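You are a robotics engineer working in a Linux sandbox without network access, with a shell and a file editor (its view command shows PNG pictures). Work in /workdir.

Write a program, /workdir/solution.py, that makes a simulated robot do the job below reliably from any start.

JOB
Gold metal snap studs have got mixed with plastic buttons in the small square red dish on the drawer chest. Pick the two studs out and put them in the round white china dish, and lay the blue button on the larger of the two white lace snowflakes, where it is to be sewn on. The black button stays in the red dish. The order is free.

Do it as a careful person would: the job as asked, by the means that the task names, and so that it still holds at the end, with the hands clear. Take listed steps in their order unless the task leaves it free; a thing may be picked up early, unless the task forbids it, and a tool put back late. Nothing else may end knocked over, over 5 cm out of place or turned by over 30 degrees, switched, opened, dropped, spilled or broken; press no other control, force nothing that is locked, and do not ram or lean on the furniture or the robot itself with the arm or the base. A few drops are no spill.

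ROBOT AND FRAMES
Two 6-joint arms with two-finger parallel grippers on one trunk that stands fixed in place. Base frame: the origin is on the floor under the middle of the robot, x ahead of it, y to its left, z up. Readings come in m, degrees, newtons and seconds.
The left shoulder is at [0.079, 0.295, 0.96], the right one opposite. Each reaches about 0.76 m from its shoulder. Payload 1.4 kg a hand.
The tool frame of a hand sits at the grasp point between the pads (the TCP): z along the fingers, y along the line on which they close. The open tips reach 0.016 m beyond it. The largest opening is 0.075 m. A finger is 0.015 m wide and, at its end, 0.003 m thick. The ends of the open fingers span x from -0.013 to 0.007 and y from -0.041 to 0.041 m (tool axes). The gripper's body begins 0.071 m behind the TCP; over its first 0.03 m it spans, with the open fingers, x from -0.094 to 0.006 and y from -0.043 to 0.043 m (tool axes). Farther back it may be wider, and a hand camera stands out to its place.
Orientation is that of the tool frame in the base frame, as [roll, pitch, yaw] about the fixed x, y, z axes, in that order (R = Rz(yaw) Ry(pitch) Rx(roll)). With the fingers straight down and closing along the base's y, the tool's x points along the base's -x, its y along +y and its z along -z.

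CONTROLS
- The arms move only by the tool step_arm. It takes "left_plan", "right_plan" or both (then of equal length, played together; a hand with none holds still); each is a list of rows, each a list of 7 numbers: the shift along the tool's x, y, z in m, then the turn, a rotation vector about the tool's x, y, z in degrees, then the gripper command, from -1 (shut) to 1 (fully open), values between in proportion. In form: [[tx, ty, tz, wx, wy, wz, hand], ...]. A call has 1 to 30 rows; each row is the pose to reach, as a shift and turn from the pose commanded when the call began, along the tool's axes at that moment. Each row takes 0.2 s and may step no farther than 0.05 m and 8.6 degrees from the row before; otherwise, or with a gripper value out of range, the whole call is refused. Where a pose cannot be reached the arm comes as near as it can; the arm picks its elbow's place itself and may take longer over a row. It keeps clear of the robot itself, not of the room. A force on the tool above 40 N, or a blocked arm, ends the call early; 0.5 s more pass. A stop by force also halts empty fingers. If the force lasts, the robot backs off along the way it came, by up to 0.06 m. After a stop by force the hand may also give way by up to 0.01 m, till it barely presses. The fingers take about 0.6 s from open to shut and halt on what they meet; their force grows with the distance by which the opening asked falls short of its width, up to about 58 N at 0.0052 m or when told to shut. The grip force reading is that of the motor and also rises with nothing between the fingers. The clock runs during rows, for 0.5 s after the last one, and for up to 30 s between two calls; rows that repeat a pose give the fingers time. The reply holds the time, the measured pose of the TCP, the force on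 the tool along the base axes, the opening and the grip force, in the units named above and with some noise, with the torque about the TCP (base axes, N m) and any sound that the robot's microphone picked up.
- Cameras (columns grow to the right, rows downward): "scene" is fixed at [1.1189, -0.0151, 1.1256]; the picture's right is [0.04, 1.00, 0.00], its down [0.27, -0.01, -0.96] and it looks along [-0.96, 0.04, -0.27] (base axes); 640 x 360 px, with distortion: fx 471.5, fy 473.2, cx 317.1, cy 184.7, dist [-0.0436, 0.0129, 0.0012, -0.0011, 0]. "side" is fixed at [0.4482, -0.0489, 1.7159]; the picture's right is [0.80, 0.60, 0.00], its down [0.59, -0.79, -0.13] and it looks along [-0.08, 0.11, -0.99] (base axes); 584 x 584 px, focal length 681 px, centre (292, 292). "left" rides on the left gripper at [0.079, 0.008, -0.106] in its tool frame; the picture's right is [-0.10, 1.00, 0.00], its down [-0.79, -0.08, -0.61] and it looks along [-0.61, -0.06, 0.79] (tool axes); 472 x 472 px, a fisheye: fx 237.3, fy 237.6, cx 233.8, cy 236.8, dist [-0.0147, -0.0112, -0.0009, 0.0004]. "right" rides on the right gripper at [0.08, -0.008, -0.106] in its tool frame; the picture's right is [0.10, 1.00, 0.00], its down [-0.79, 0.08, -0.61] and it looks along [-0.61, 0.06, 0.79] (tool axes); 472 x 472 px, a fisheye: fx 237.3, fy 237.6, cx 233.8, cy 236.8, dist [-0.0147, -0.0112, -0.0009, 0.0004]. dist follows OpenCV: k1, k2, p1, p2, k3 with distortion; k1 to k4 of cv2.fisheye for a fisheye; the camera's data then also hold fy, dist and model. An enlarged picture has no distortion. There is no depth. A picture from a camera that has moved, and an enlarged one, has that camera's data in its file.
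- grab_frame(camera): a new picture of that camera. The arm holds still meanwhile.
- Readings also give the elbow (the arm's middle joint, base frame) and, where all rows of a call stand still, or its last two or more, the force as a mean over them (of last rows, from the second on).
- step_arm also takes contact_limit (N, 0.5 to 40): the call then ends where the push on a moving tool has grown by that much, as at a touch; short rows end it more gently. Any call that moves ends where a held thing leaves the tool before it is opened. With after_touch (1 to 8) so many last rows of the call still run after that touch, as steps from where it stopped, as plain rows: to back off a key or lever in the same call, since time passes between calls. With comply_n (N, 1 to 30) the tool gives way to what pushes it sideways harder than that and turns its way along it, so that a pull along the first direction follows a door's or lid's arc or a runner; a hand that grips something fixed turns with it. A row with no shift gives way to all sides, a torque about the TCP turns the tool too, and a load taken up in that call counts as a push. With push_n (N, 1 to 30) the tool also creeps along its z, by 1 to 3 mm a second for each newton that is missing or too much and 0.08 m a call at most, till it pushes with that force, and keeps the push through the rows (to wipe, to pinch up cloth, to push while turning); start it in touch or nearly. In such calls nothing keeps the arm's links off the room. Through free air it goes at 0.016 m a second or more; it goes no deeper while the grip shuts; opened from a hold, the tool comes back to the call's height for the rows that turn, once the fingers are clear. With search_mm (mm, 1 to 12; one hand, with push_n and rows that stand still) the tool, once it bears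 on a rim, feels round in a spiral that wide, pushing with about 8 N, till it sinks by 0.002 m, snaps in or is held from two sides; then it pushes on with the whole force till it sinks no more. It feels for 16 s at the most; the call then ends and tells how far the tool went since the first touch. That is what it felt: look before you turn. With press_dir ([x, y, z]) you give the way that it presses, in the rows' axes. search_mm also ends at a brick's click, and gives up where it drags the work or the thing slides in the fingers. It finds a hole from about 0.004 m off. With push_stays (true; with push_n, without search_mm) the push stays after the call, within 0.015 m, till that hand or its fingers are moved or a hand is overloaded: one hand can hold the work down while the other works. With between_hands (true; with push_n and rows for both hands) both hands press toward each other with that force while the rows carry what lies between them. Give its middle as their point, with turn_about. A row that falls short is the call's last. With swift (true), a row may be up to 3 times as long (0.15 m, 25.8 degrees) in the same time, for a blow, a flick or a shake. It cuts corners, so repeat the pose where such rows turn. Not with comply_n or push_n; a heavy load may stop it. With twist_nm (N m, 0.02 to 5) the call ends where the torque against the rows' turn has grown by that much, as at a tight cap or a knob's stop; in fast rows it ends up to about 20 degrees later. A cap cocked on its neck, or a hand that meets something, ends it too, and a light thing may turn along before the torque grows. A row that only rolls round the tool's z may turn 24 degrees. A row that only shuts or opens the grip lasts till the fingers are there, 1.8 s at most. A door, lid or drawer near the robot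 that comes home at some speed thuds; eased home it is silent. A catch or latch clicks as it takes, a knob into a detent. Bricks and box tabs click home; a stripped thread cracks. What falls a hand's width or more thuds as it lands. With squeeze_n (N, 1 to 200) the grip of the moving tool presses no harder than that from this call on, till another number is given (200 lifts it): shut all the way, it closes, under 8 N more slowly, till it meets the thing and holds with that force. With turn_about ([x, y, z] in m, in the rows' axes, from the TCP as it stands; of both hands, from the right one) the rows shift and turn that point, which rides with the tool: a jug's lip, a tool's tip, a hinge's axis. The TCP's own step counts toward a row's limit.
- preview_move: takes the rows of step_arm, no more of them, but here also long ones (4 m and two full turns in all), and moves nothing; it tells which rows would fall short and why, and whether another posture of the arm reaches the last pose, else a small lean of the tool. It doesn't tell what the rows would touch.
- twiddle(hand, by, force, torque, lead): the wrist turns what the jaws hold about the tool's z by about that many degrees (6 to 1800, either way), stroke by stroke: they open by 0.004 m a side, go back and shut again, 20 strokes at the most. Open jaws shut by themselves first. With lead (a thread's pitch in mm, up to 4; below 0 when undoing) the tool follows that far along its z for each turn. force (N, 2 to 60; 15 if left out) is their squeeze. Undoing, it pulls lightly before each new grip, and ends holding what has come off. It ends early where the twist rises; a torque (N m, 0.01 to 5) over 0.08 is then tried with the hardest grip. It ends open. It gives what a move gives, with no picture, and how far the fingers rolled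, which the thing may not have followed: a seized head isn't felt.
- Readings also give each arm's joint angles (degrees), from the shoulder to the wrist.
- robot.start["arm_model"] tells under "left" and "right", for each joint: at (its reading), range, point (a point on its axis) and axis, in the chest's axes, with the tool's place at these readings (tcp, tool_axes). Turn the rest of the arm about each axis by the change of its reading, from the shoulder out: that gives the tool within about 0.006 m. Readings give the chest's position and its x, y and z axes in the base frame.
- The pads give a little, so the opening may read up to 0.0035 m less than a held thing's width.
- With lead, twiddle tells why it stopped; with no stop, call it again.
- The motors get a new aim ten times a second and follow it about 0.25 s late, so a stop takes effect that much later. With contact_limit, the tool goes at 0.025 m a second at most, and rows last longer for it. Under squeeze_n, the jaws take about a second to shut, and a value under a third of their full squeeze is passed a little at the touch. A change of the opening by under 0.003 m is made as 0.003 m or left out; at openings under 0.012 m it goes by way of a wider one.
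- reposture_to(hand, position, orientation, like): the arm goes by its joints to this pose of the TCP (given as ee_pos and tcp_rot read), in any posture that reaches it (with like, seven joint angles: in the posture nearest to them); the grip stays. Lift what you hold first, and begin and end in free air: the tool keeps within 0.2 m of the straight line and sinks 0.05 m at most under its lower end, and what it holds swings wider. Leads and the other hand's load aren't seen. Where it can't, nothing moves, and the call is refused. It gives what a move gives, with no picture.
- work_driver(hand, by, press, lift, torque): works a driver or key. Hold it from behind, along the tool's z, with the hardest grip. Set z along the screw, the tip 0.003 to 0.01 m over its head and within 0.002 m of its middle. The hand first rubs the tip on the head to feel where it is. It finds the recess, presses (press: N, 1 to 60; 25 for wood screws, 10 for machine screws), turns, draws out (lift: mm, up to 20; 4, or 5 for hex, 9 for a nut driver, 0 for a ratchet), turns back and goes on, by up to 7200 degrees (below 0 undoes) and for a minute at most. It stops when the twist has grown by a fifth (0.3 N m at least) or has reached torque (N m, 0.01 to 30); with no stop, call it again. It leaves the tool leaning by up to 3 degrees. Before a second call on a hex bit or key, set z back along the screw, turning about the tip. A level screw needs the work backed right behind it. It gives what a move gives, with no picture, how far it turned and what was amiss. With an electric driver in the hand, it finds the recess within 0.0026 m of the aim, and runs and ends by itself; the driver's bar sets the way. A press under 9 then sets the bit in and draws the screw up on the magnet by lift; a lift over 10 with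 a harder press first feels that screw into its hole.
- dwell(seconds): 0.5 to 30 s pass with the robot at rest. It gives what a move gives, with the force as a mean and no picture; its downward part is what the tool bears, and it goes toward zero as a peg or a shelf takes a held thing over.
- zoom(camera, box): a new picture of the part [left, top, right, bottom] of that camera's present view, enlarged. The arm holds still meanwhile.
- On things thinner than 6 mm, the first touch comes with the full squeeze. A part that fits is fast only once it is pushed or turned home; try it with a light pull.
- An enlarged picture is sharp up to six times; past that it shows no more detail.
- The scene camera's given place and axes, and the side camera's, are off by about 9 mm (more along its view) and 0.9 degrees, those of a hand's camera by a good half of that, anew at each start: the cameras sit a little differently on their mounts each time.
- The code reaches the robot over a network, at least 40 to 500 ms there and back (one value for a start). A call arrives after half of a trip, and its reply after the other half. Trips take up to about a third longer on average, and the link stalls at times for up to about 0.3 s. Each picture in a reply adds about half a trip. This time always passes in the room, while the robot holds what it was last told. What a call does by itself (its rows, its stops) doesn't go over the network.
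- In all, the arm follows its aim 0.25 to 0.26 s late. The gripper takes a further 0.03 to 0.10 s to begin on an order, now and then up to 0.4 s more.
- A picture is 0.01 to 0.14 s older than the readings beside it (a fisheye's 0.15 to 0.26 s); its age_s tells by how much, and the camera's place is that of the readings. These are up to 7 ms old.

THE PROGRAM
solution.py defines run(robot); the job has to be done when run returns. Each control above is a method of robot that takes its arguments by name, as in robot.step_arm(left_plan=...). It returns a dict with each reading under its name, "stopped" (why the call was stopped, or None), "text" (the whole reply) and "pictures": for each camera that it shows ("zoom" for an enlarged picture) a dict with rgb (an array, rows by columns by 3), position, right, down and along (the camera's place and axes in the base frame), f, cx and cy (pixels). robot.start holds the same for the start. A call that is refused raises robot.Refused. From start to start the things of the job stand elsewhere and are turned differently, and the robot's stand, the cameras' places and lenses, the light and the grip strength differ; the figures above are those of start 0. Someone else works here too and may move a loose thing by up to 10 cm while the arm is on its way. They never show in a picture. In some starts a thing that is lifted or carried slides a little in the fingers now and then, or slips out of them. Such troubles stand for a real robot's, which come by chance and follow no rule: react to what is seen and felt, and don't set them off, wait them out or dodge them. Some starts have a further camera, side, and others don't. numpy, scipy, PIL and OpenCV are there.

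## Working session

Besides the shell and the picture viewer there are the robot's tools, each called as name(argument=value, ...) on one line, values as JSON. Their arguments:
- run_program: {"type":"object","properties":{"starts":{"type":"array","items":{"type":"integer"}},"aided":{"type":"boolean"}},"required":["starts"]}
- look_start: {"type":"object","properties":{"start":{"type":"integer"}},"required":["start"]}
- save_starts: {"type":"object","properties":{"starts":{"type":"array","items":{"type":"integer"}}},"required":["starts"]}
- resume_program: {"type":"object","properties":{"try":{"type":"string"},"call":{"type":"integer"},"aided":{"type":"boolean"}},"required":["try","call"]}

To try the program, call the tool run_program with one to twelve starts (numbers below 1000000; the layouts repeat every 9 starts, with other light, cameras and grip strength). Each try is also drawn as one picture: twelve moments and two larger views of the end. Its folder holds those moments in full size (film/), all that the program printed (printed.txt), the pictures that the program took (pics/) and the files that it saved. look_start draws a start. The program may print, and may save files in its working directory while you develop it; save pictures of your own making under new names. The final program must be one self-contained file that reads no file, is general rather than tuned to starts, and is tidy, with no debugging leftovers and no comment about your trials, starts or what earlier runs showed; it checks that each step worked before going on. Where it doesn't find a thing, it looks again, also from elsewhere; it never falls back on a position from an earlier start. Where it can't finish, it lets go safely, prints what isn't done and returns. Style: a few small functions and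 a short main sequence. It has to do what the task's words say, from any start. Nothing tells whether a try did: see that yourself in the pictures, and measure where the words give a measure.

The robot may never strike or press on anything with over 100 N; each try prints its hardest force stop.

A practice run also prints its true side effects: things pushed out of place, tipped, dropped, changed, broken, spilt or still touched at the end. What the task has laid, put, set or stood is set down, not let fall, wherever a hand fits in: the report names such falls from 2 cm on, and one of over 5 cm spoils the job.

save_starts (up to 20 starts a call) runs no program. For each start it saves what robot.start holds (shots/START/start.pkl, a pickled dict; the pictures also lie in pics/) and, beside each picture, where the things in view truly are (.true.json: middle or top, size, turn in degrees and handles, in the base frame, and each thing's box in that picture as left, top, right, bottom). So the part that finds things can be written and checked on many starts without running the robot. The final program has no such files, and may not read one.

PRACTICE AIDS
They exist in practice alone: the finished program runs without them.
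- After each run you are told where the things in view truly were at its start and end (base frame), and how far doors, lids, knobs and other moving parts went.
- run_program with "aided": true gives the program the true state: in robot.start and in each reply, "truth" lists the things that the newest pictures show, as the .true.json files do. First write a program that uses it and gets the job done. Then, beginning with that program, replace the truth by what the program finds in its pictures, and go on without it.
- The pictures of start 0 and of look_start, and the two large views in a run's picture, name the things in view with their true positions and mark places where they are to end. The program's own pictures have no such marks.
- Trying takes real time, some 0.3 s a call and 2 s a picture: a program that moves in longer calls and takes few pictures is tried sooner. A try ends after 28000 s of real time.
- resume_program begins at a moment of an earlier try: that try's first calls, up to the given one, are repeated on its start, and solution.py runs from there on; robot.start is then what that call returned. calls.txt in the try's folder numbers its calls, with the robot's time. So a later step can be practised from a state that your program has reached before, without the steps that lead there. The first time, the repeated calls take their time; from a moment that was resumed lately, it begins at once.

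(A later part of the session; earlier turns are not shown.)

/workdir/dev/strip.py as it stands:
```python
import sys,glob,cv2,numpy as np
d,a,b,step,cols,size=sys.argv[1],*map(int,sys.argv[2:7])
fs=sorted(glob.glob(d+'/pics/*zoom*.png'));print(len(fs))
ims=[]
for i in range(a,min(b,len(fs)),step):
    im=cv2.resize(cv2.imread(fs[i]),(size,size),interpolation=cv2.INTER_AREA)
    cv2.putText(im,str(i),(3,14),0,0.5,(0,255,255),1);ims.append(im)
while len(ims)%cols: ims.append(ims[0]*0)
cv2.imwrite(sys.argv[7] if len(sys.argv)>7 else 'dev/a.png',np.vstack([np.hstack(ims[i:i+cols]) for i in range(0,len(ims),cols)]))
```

View /workdir/dev/end33.png

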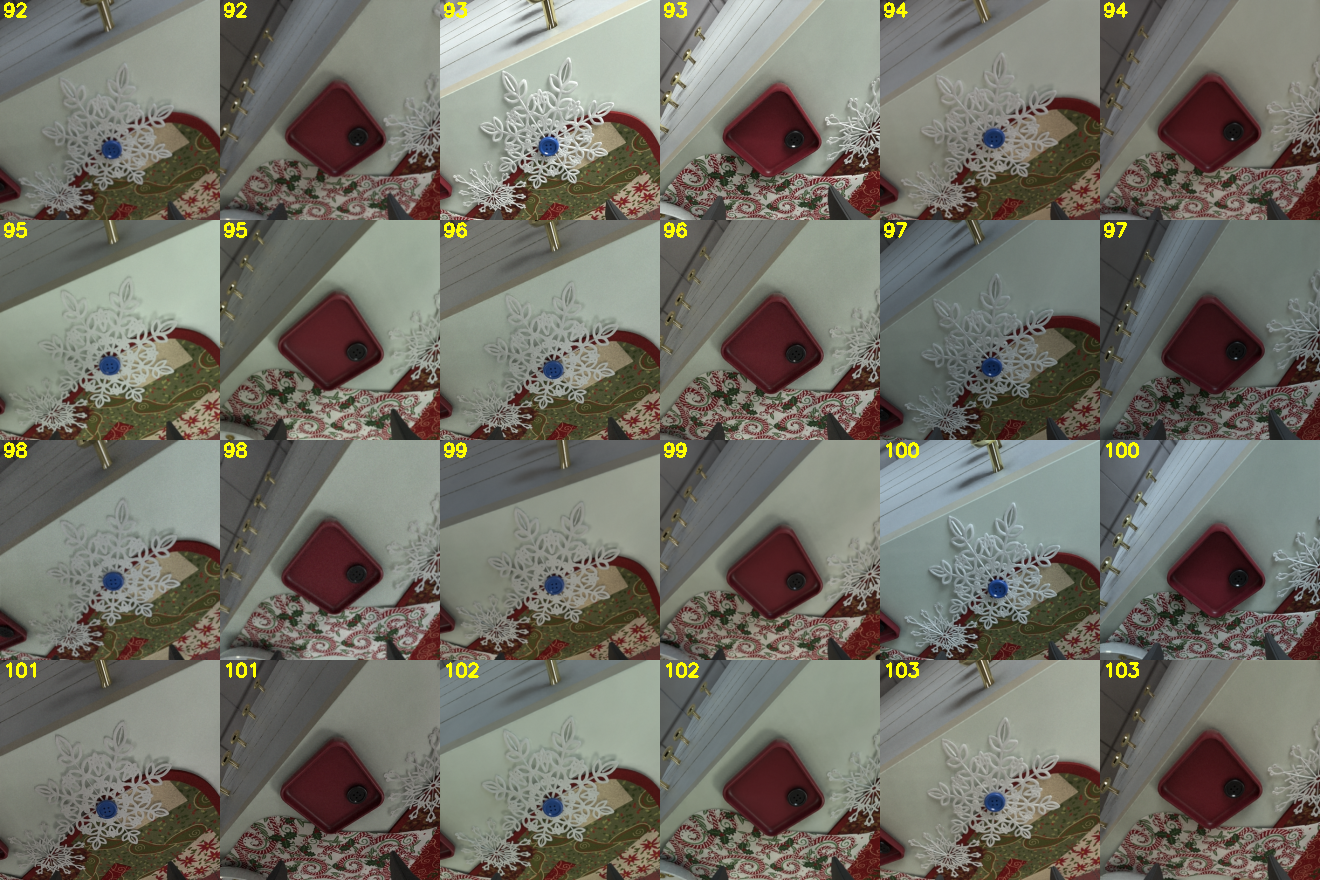

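View /workdir/dev/s99.png

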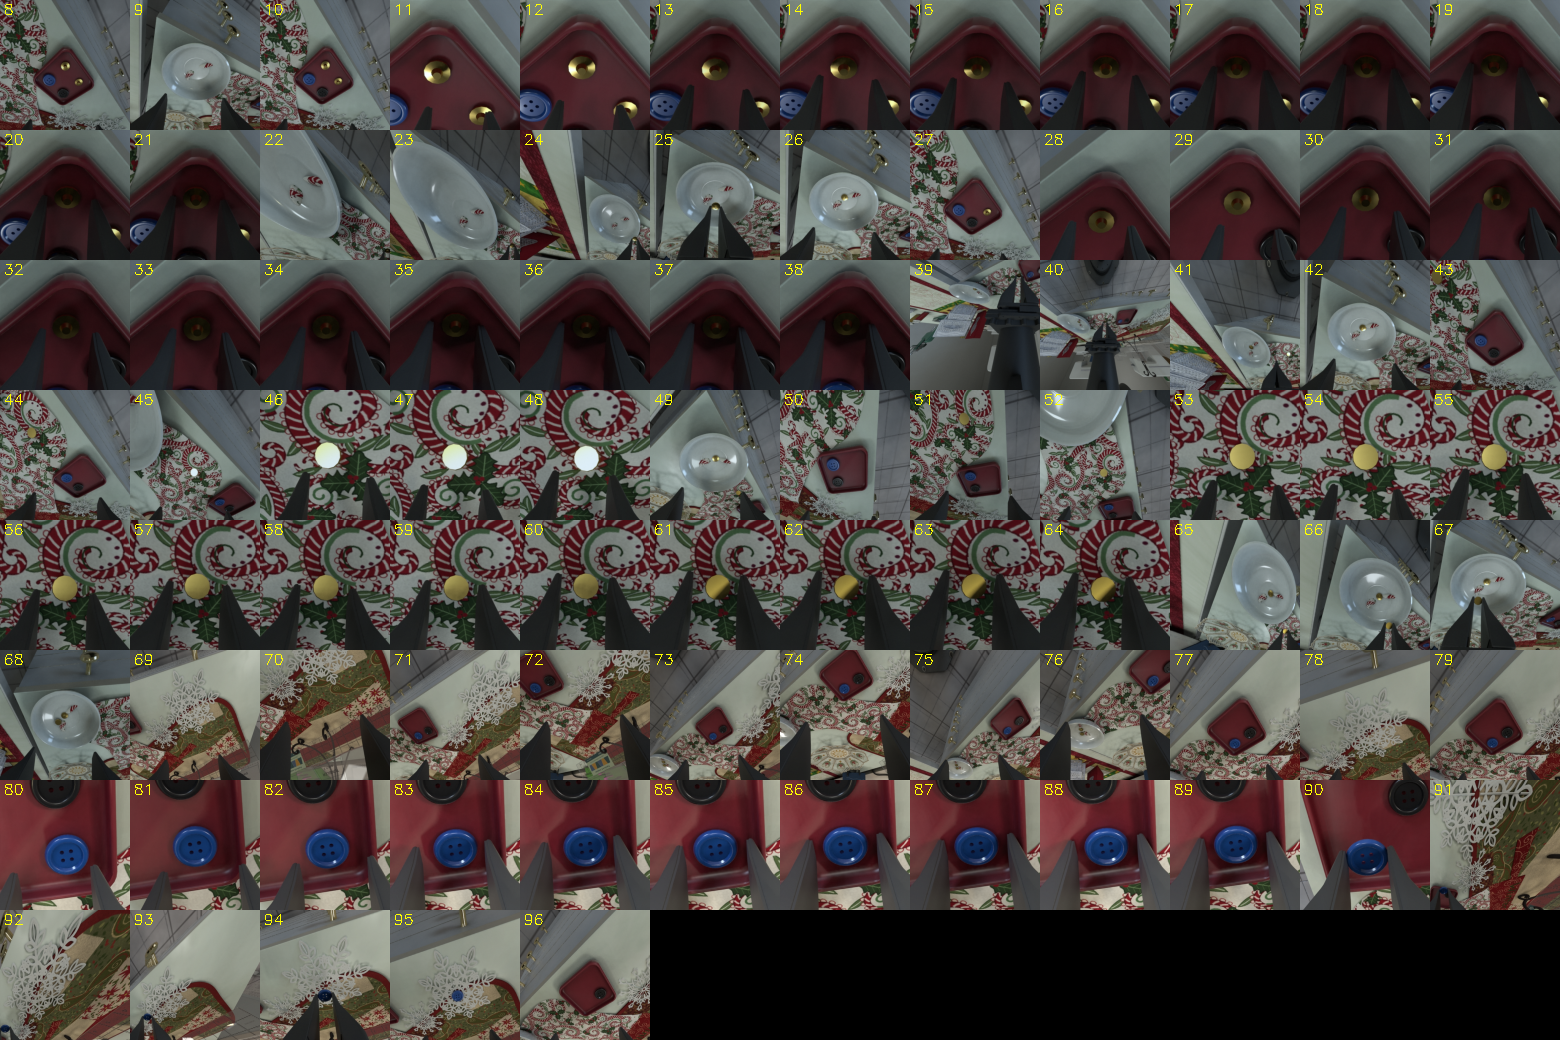

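View /workdir/dev/s100.png

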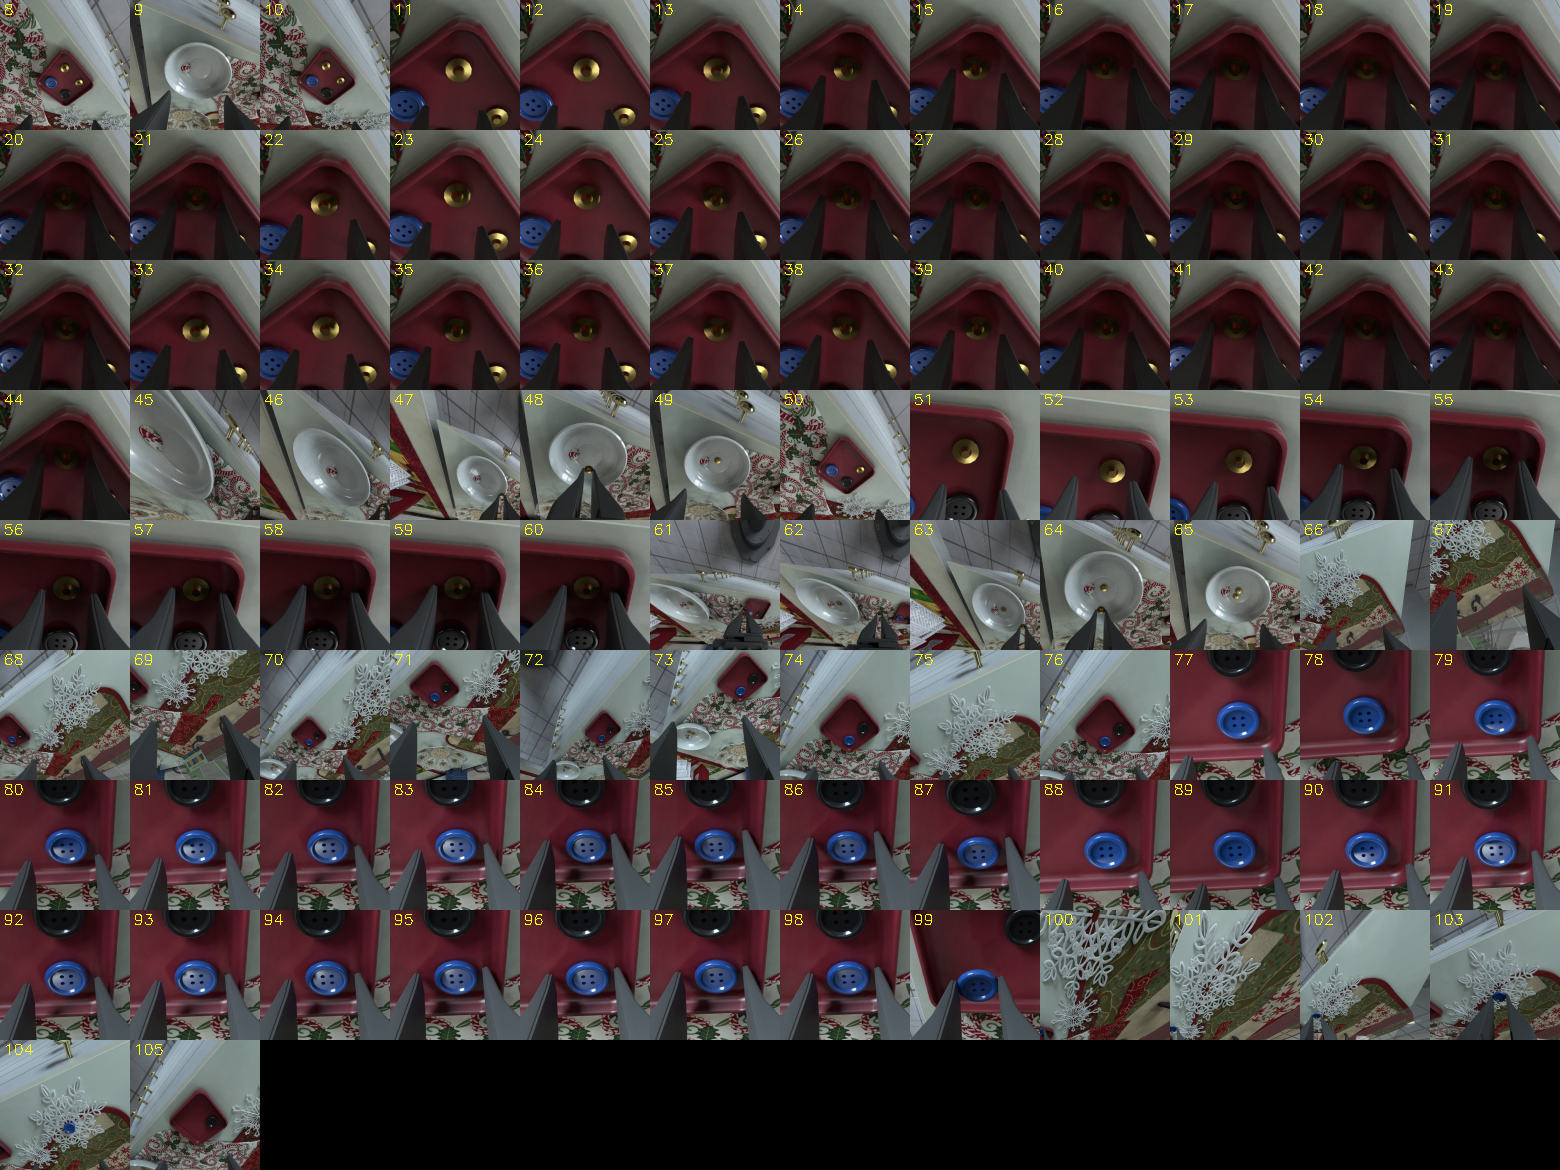

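View /workdir/dev/s94.png

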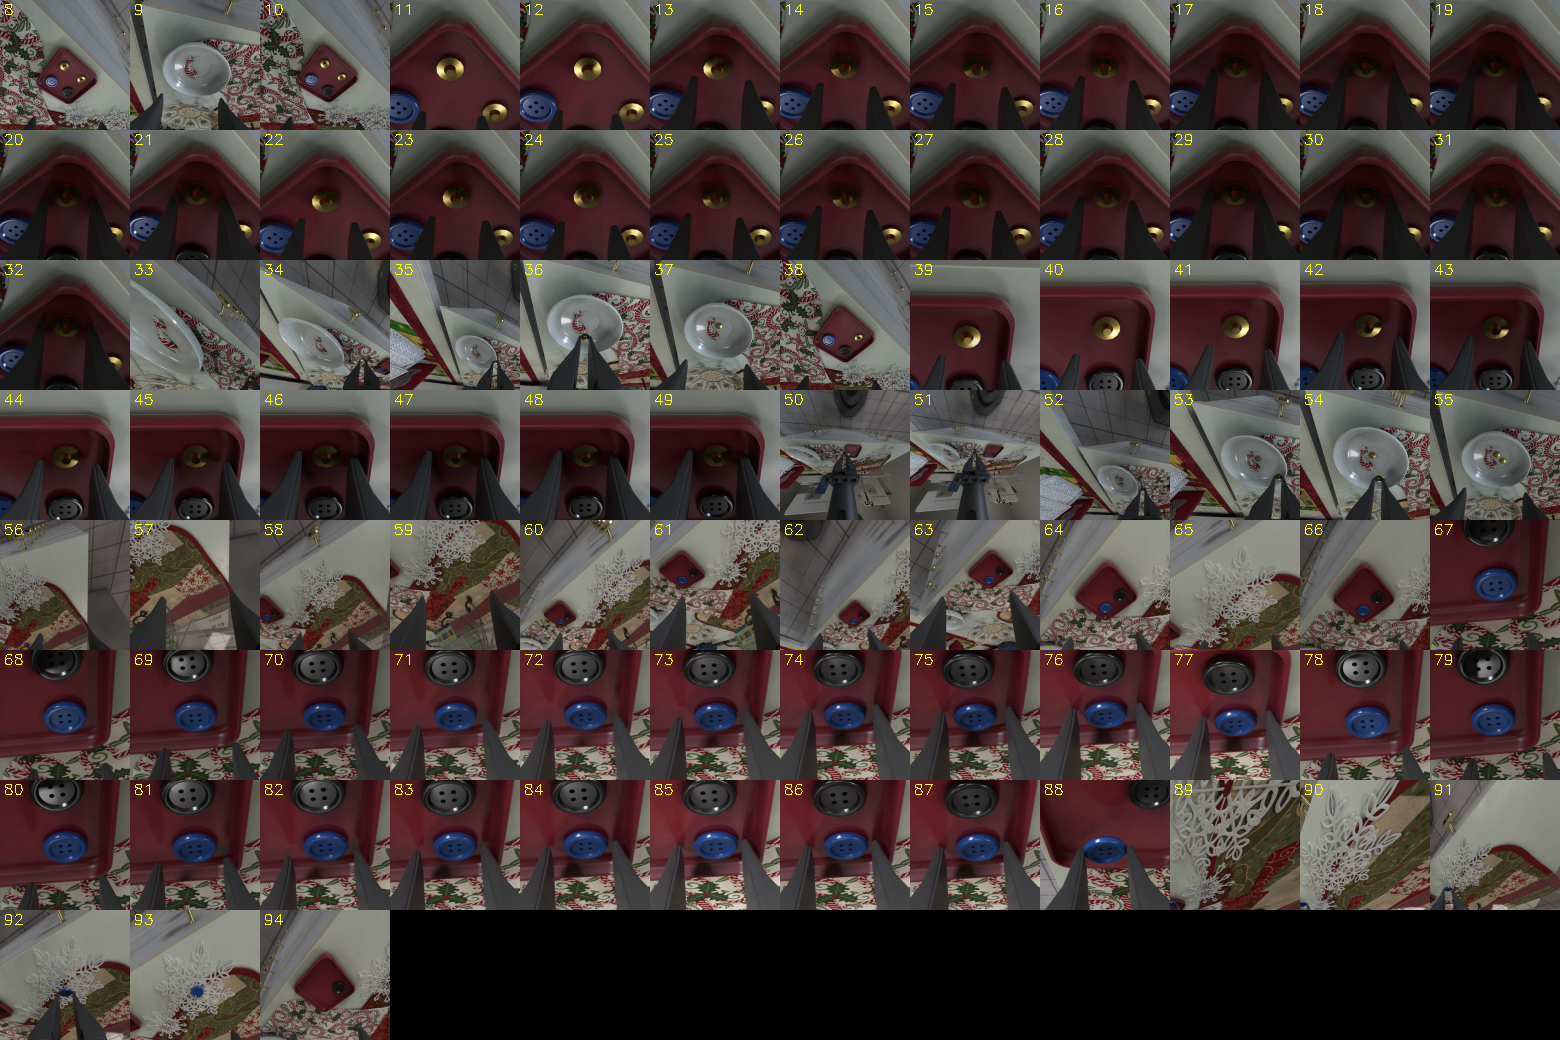

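View /workdir/dev/s93.png

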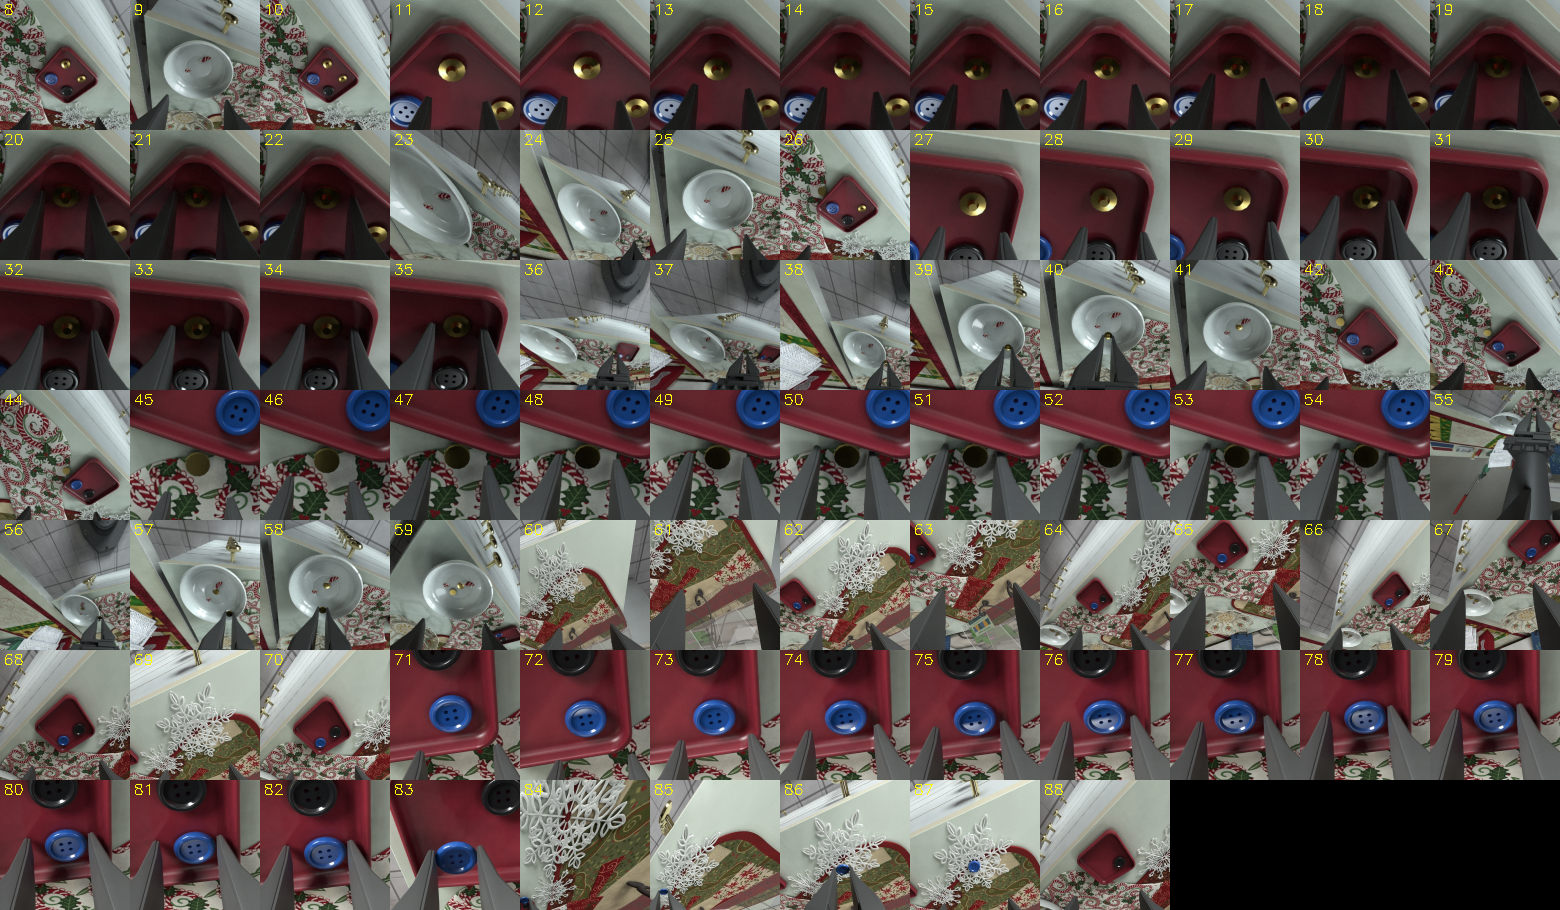

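View /workdir/dev/s92.png

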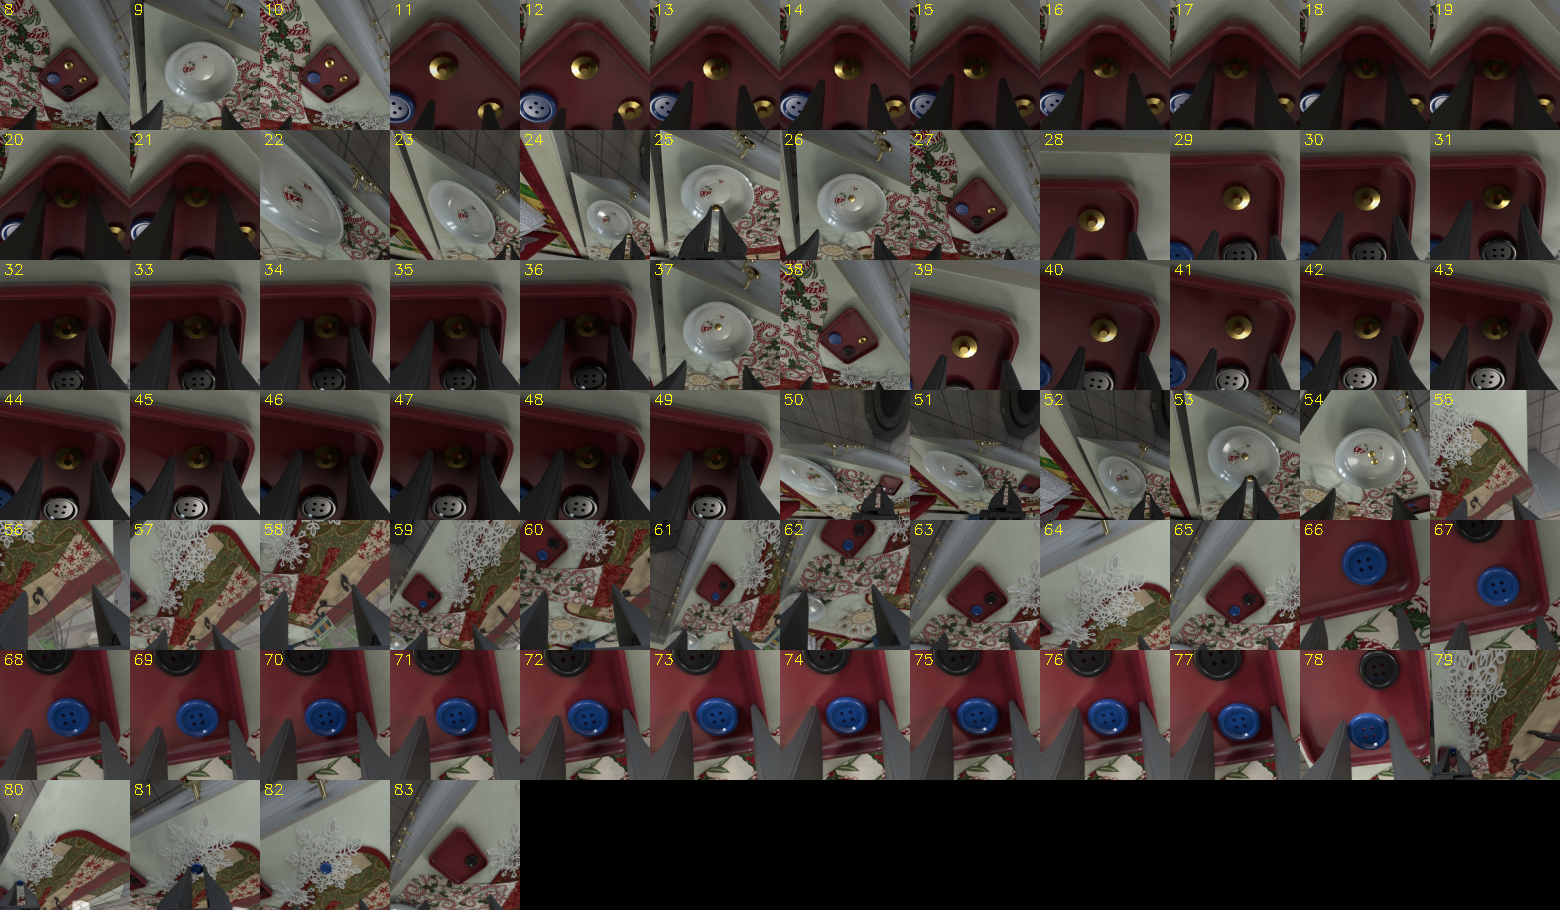

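View /workdir/dev/s103.png

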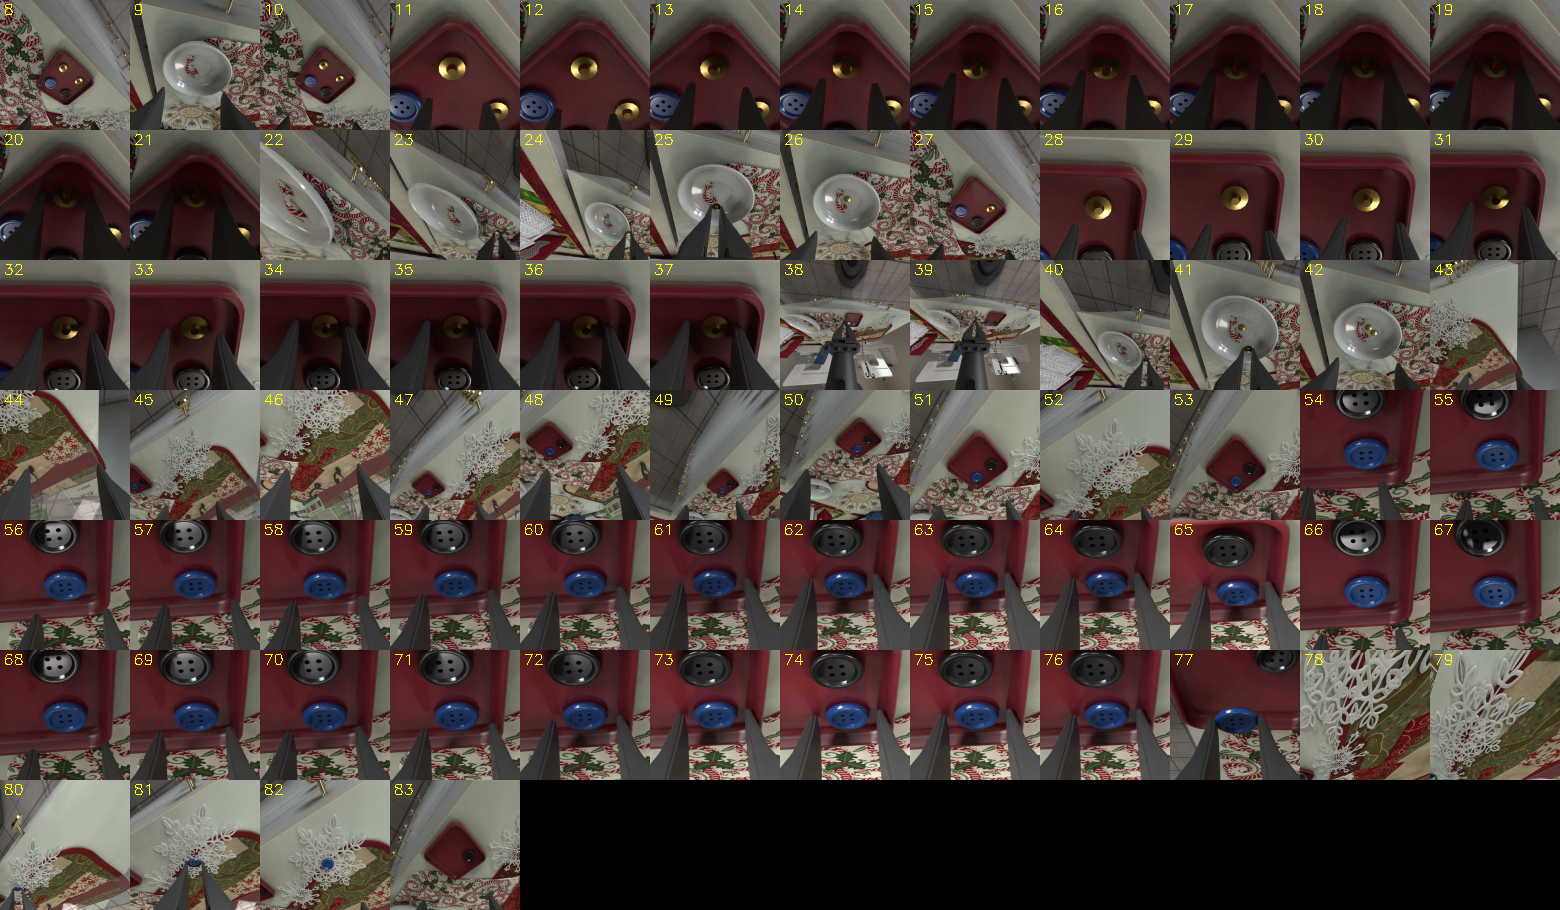

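View /workdir/dev/s101.png

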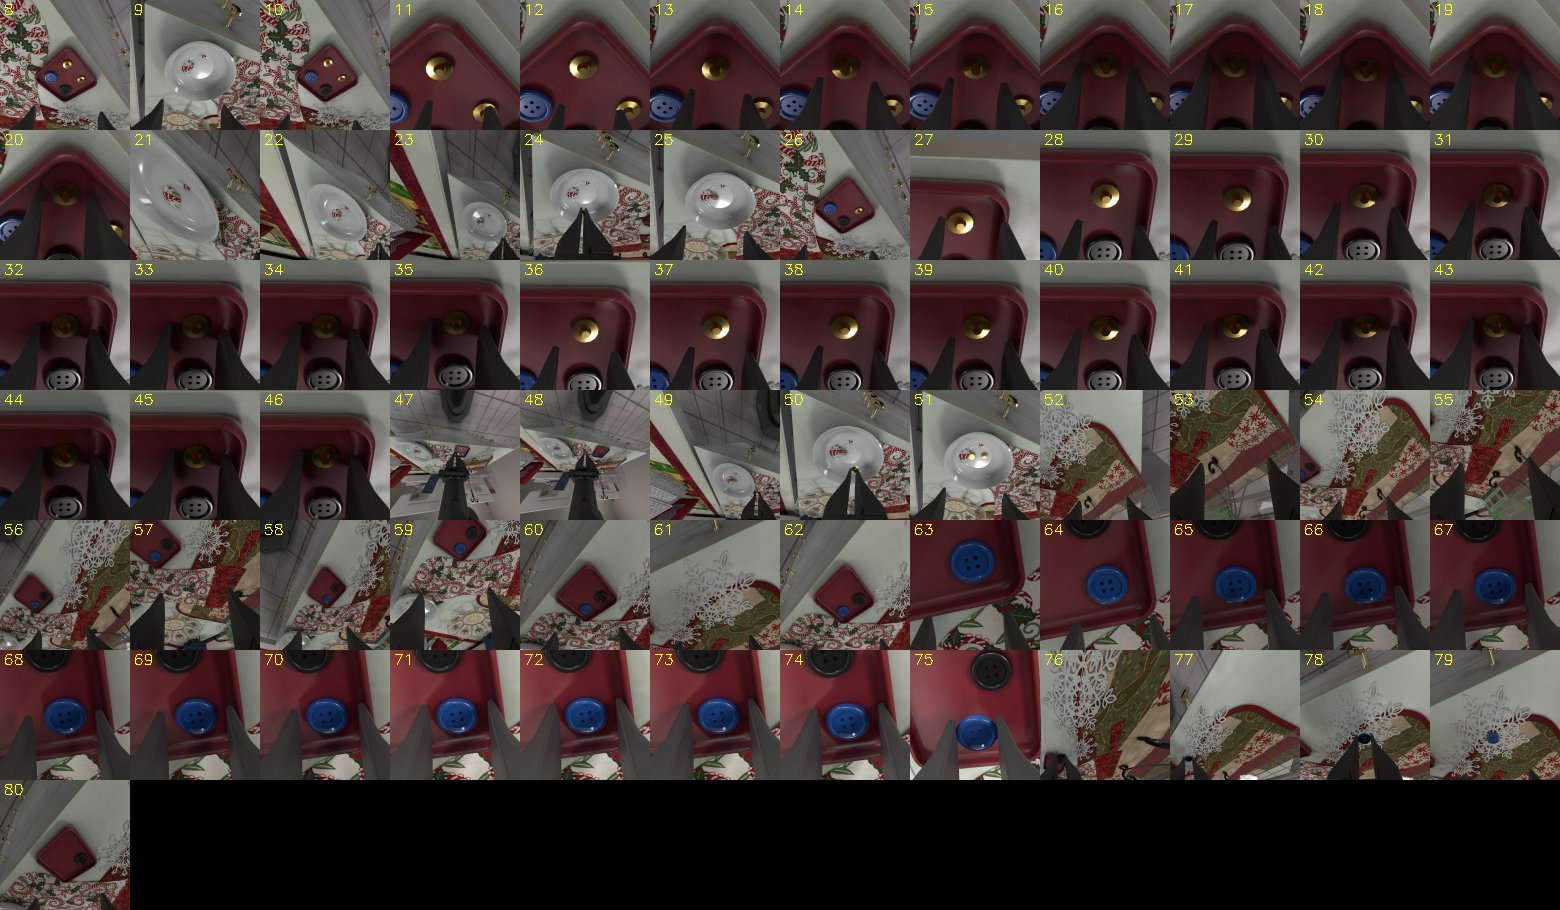

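```bash
cd /workdir && for s in 95 96 97 98 102; do python dev/strip.py runs/033_start$s 10 78 2 17 90 dev/t$s.png >/dev/null; done; python - <<'E'
import cv2,numpy as np
cv2.imwrite('dev/short33.png',np.vstack([cv2.imread(f'dev/t{s}.png') for s in (95,96,97,98,102)]))
E
cmp solution.py dev/final.py && echo "same as tested"; grep -nE "open\(|truth|pickle|imwrite|imread|json|np\.load|np\.save|trial|debug" solution.py; grep -n "print(" solution.py; python -m py_compile solution.py && echo compiles
```

```text
same as tested
812:            print("Not done: the black button is not to be seen in the red dish.")
814:        print(f"Trouble while moving the {item.name}: {trouble}.")
829:        print(f"Not done: a {item.name} is not to be seen at the {goal.name}.")
compiles
```

View /workdir/dev/short33.png

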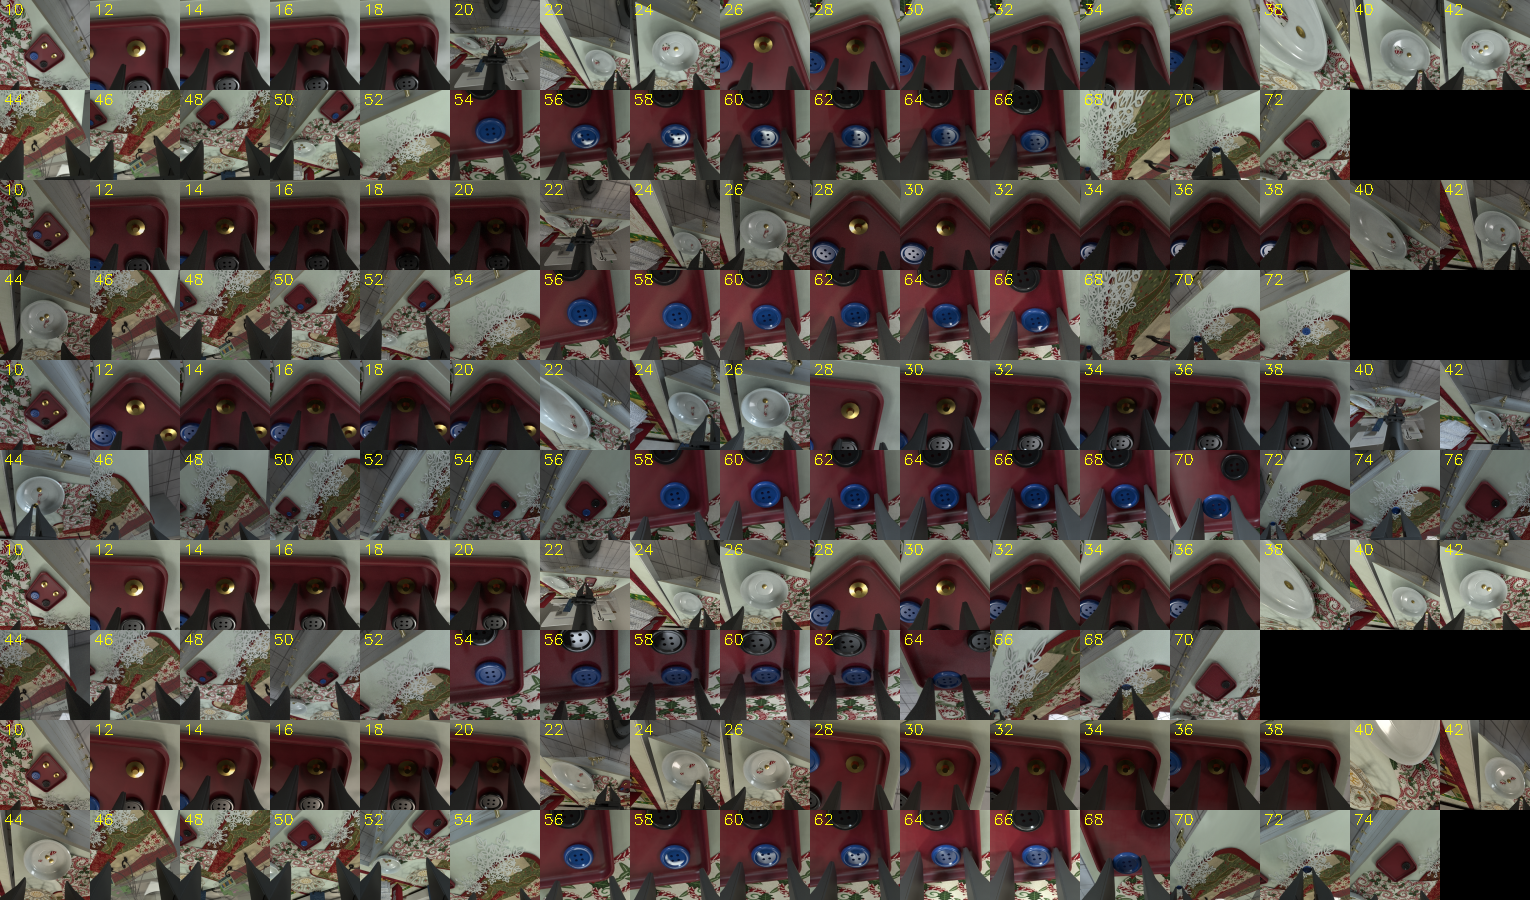

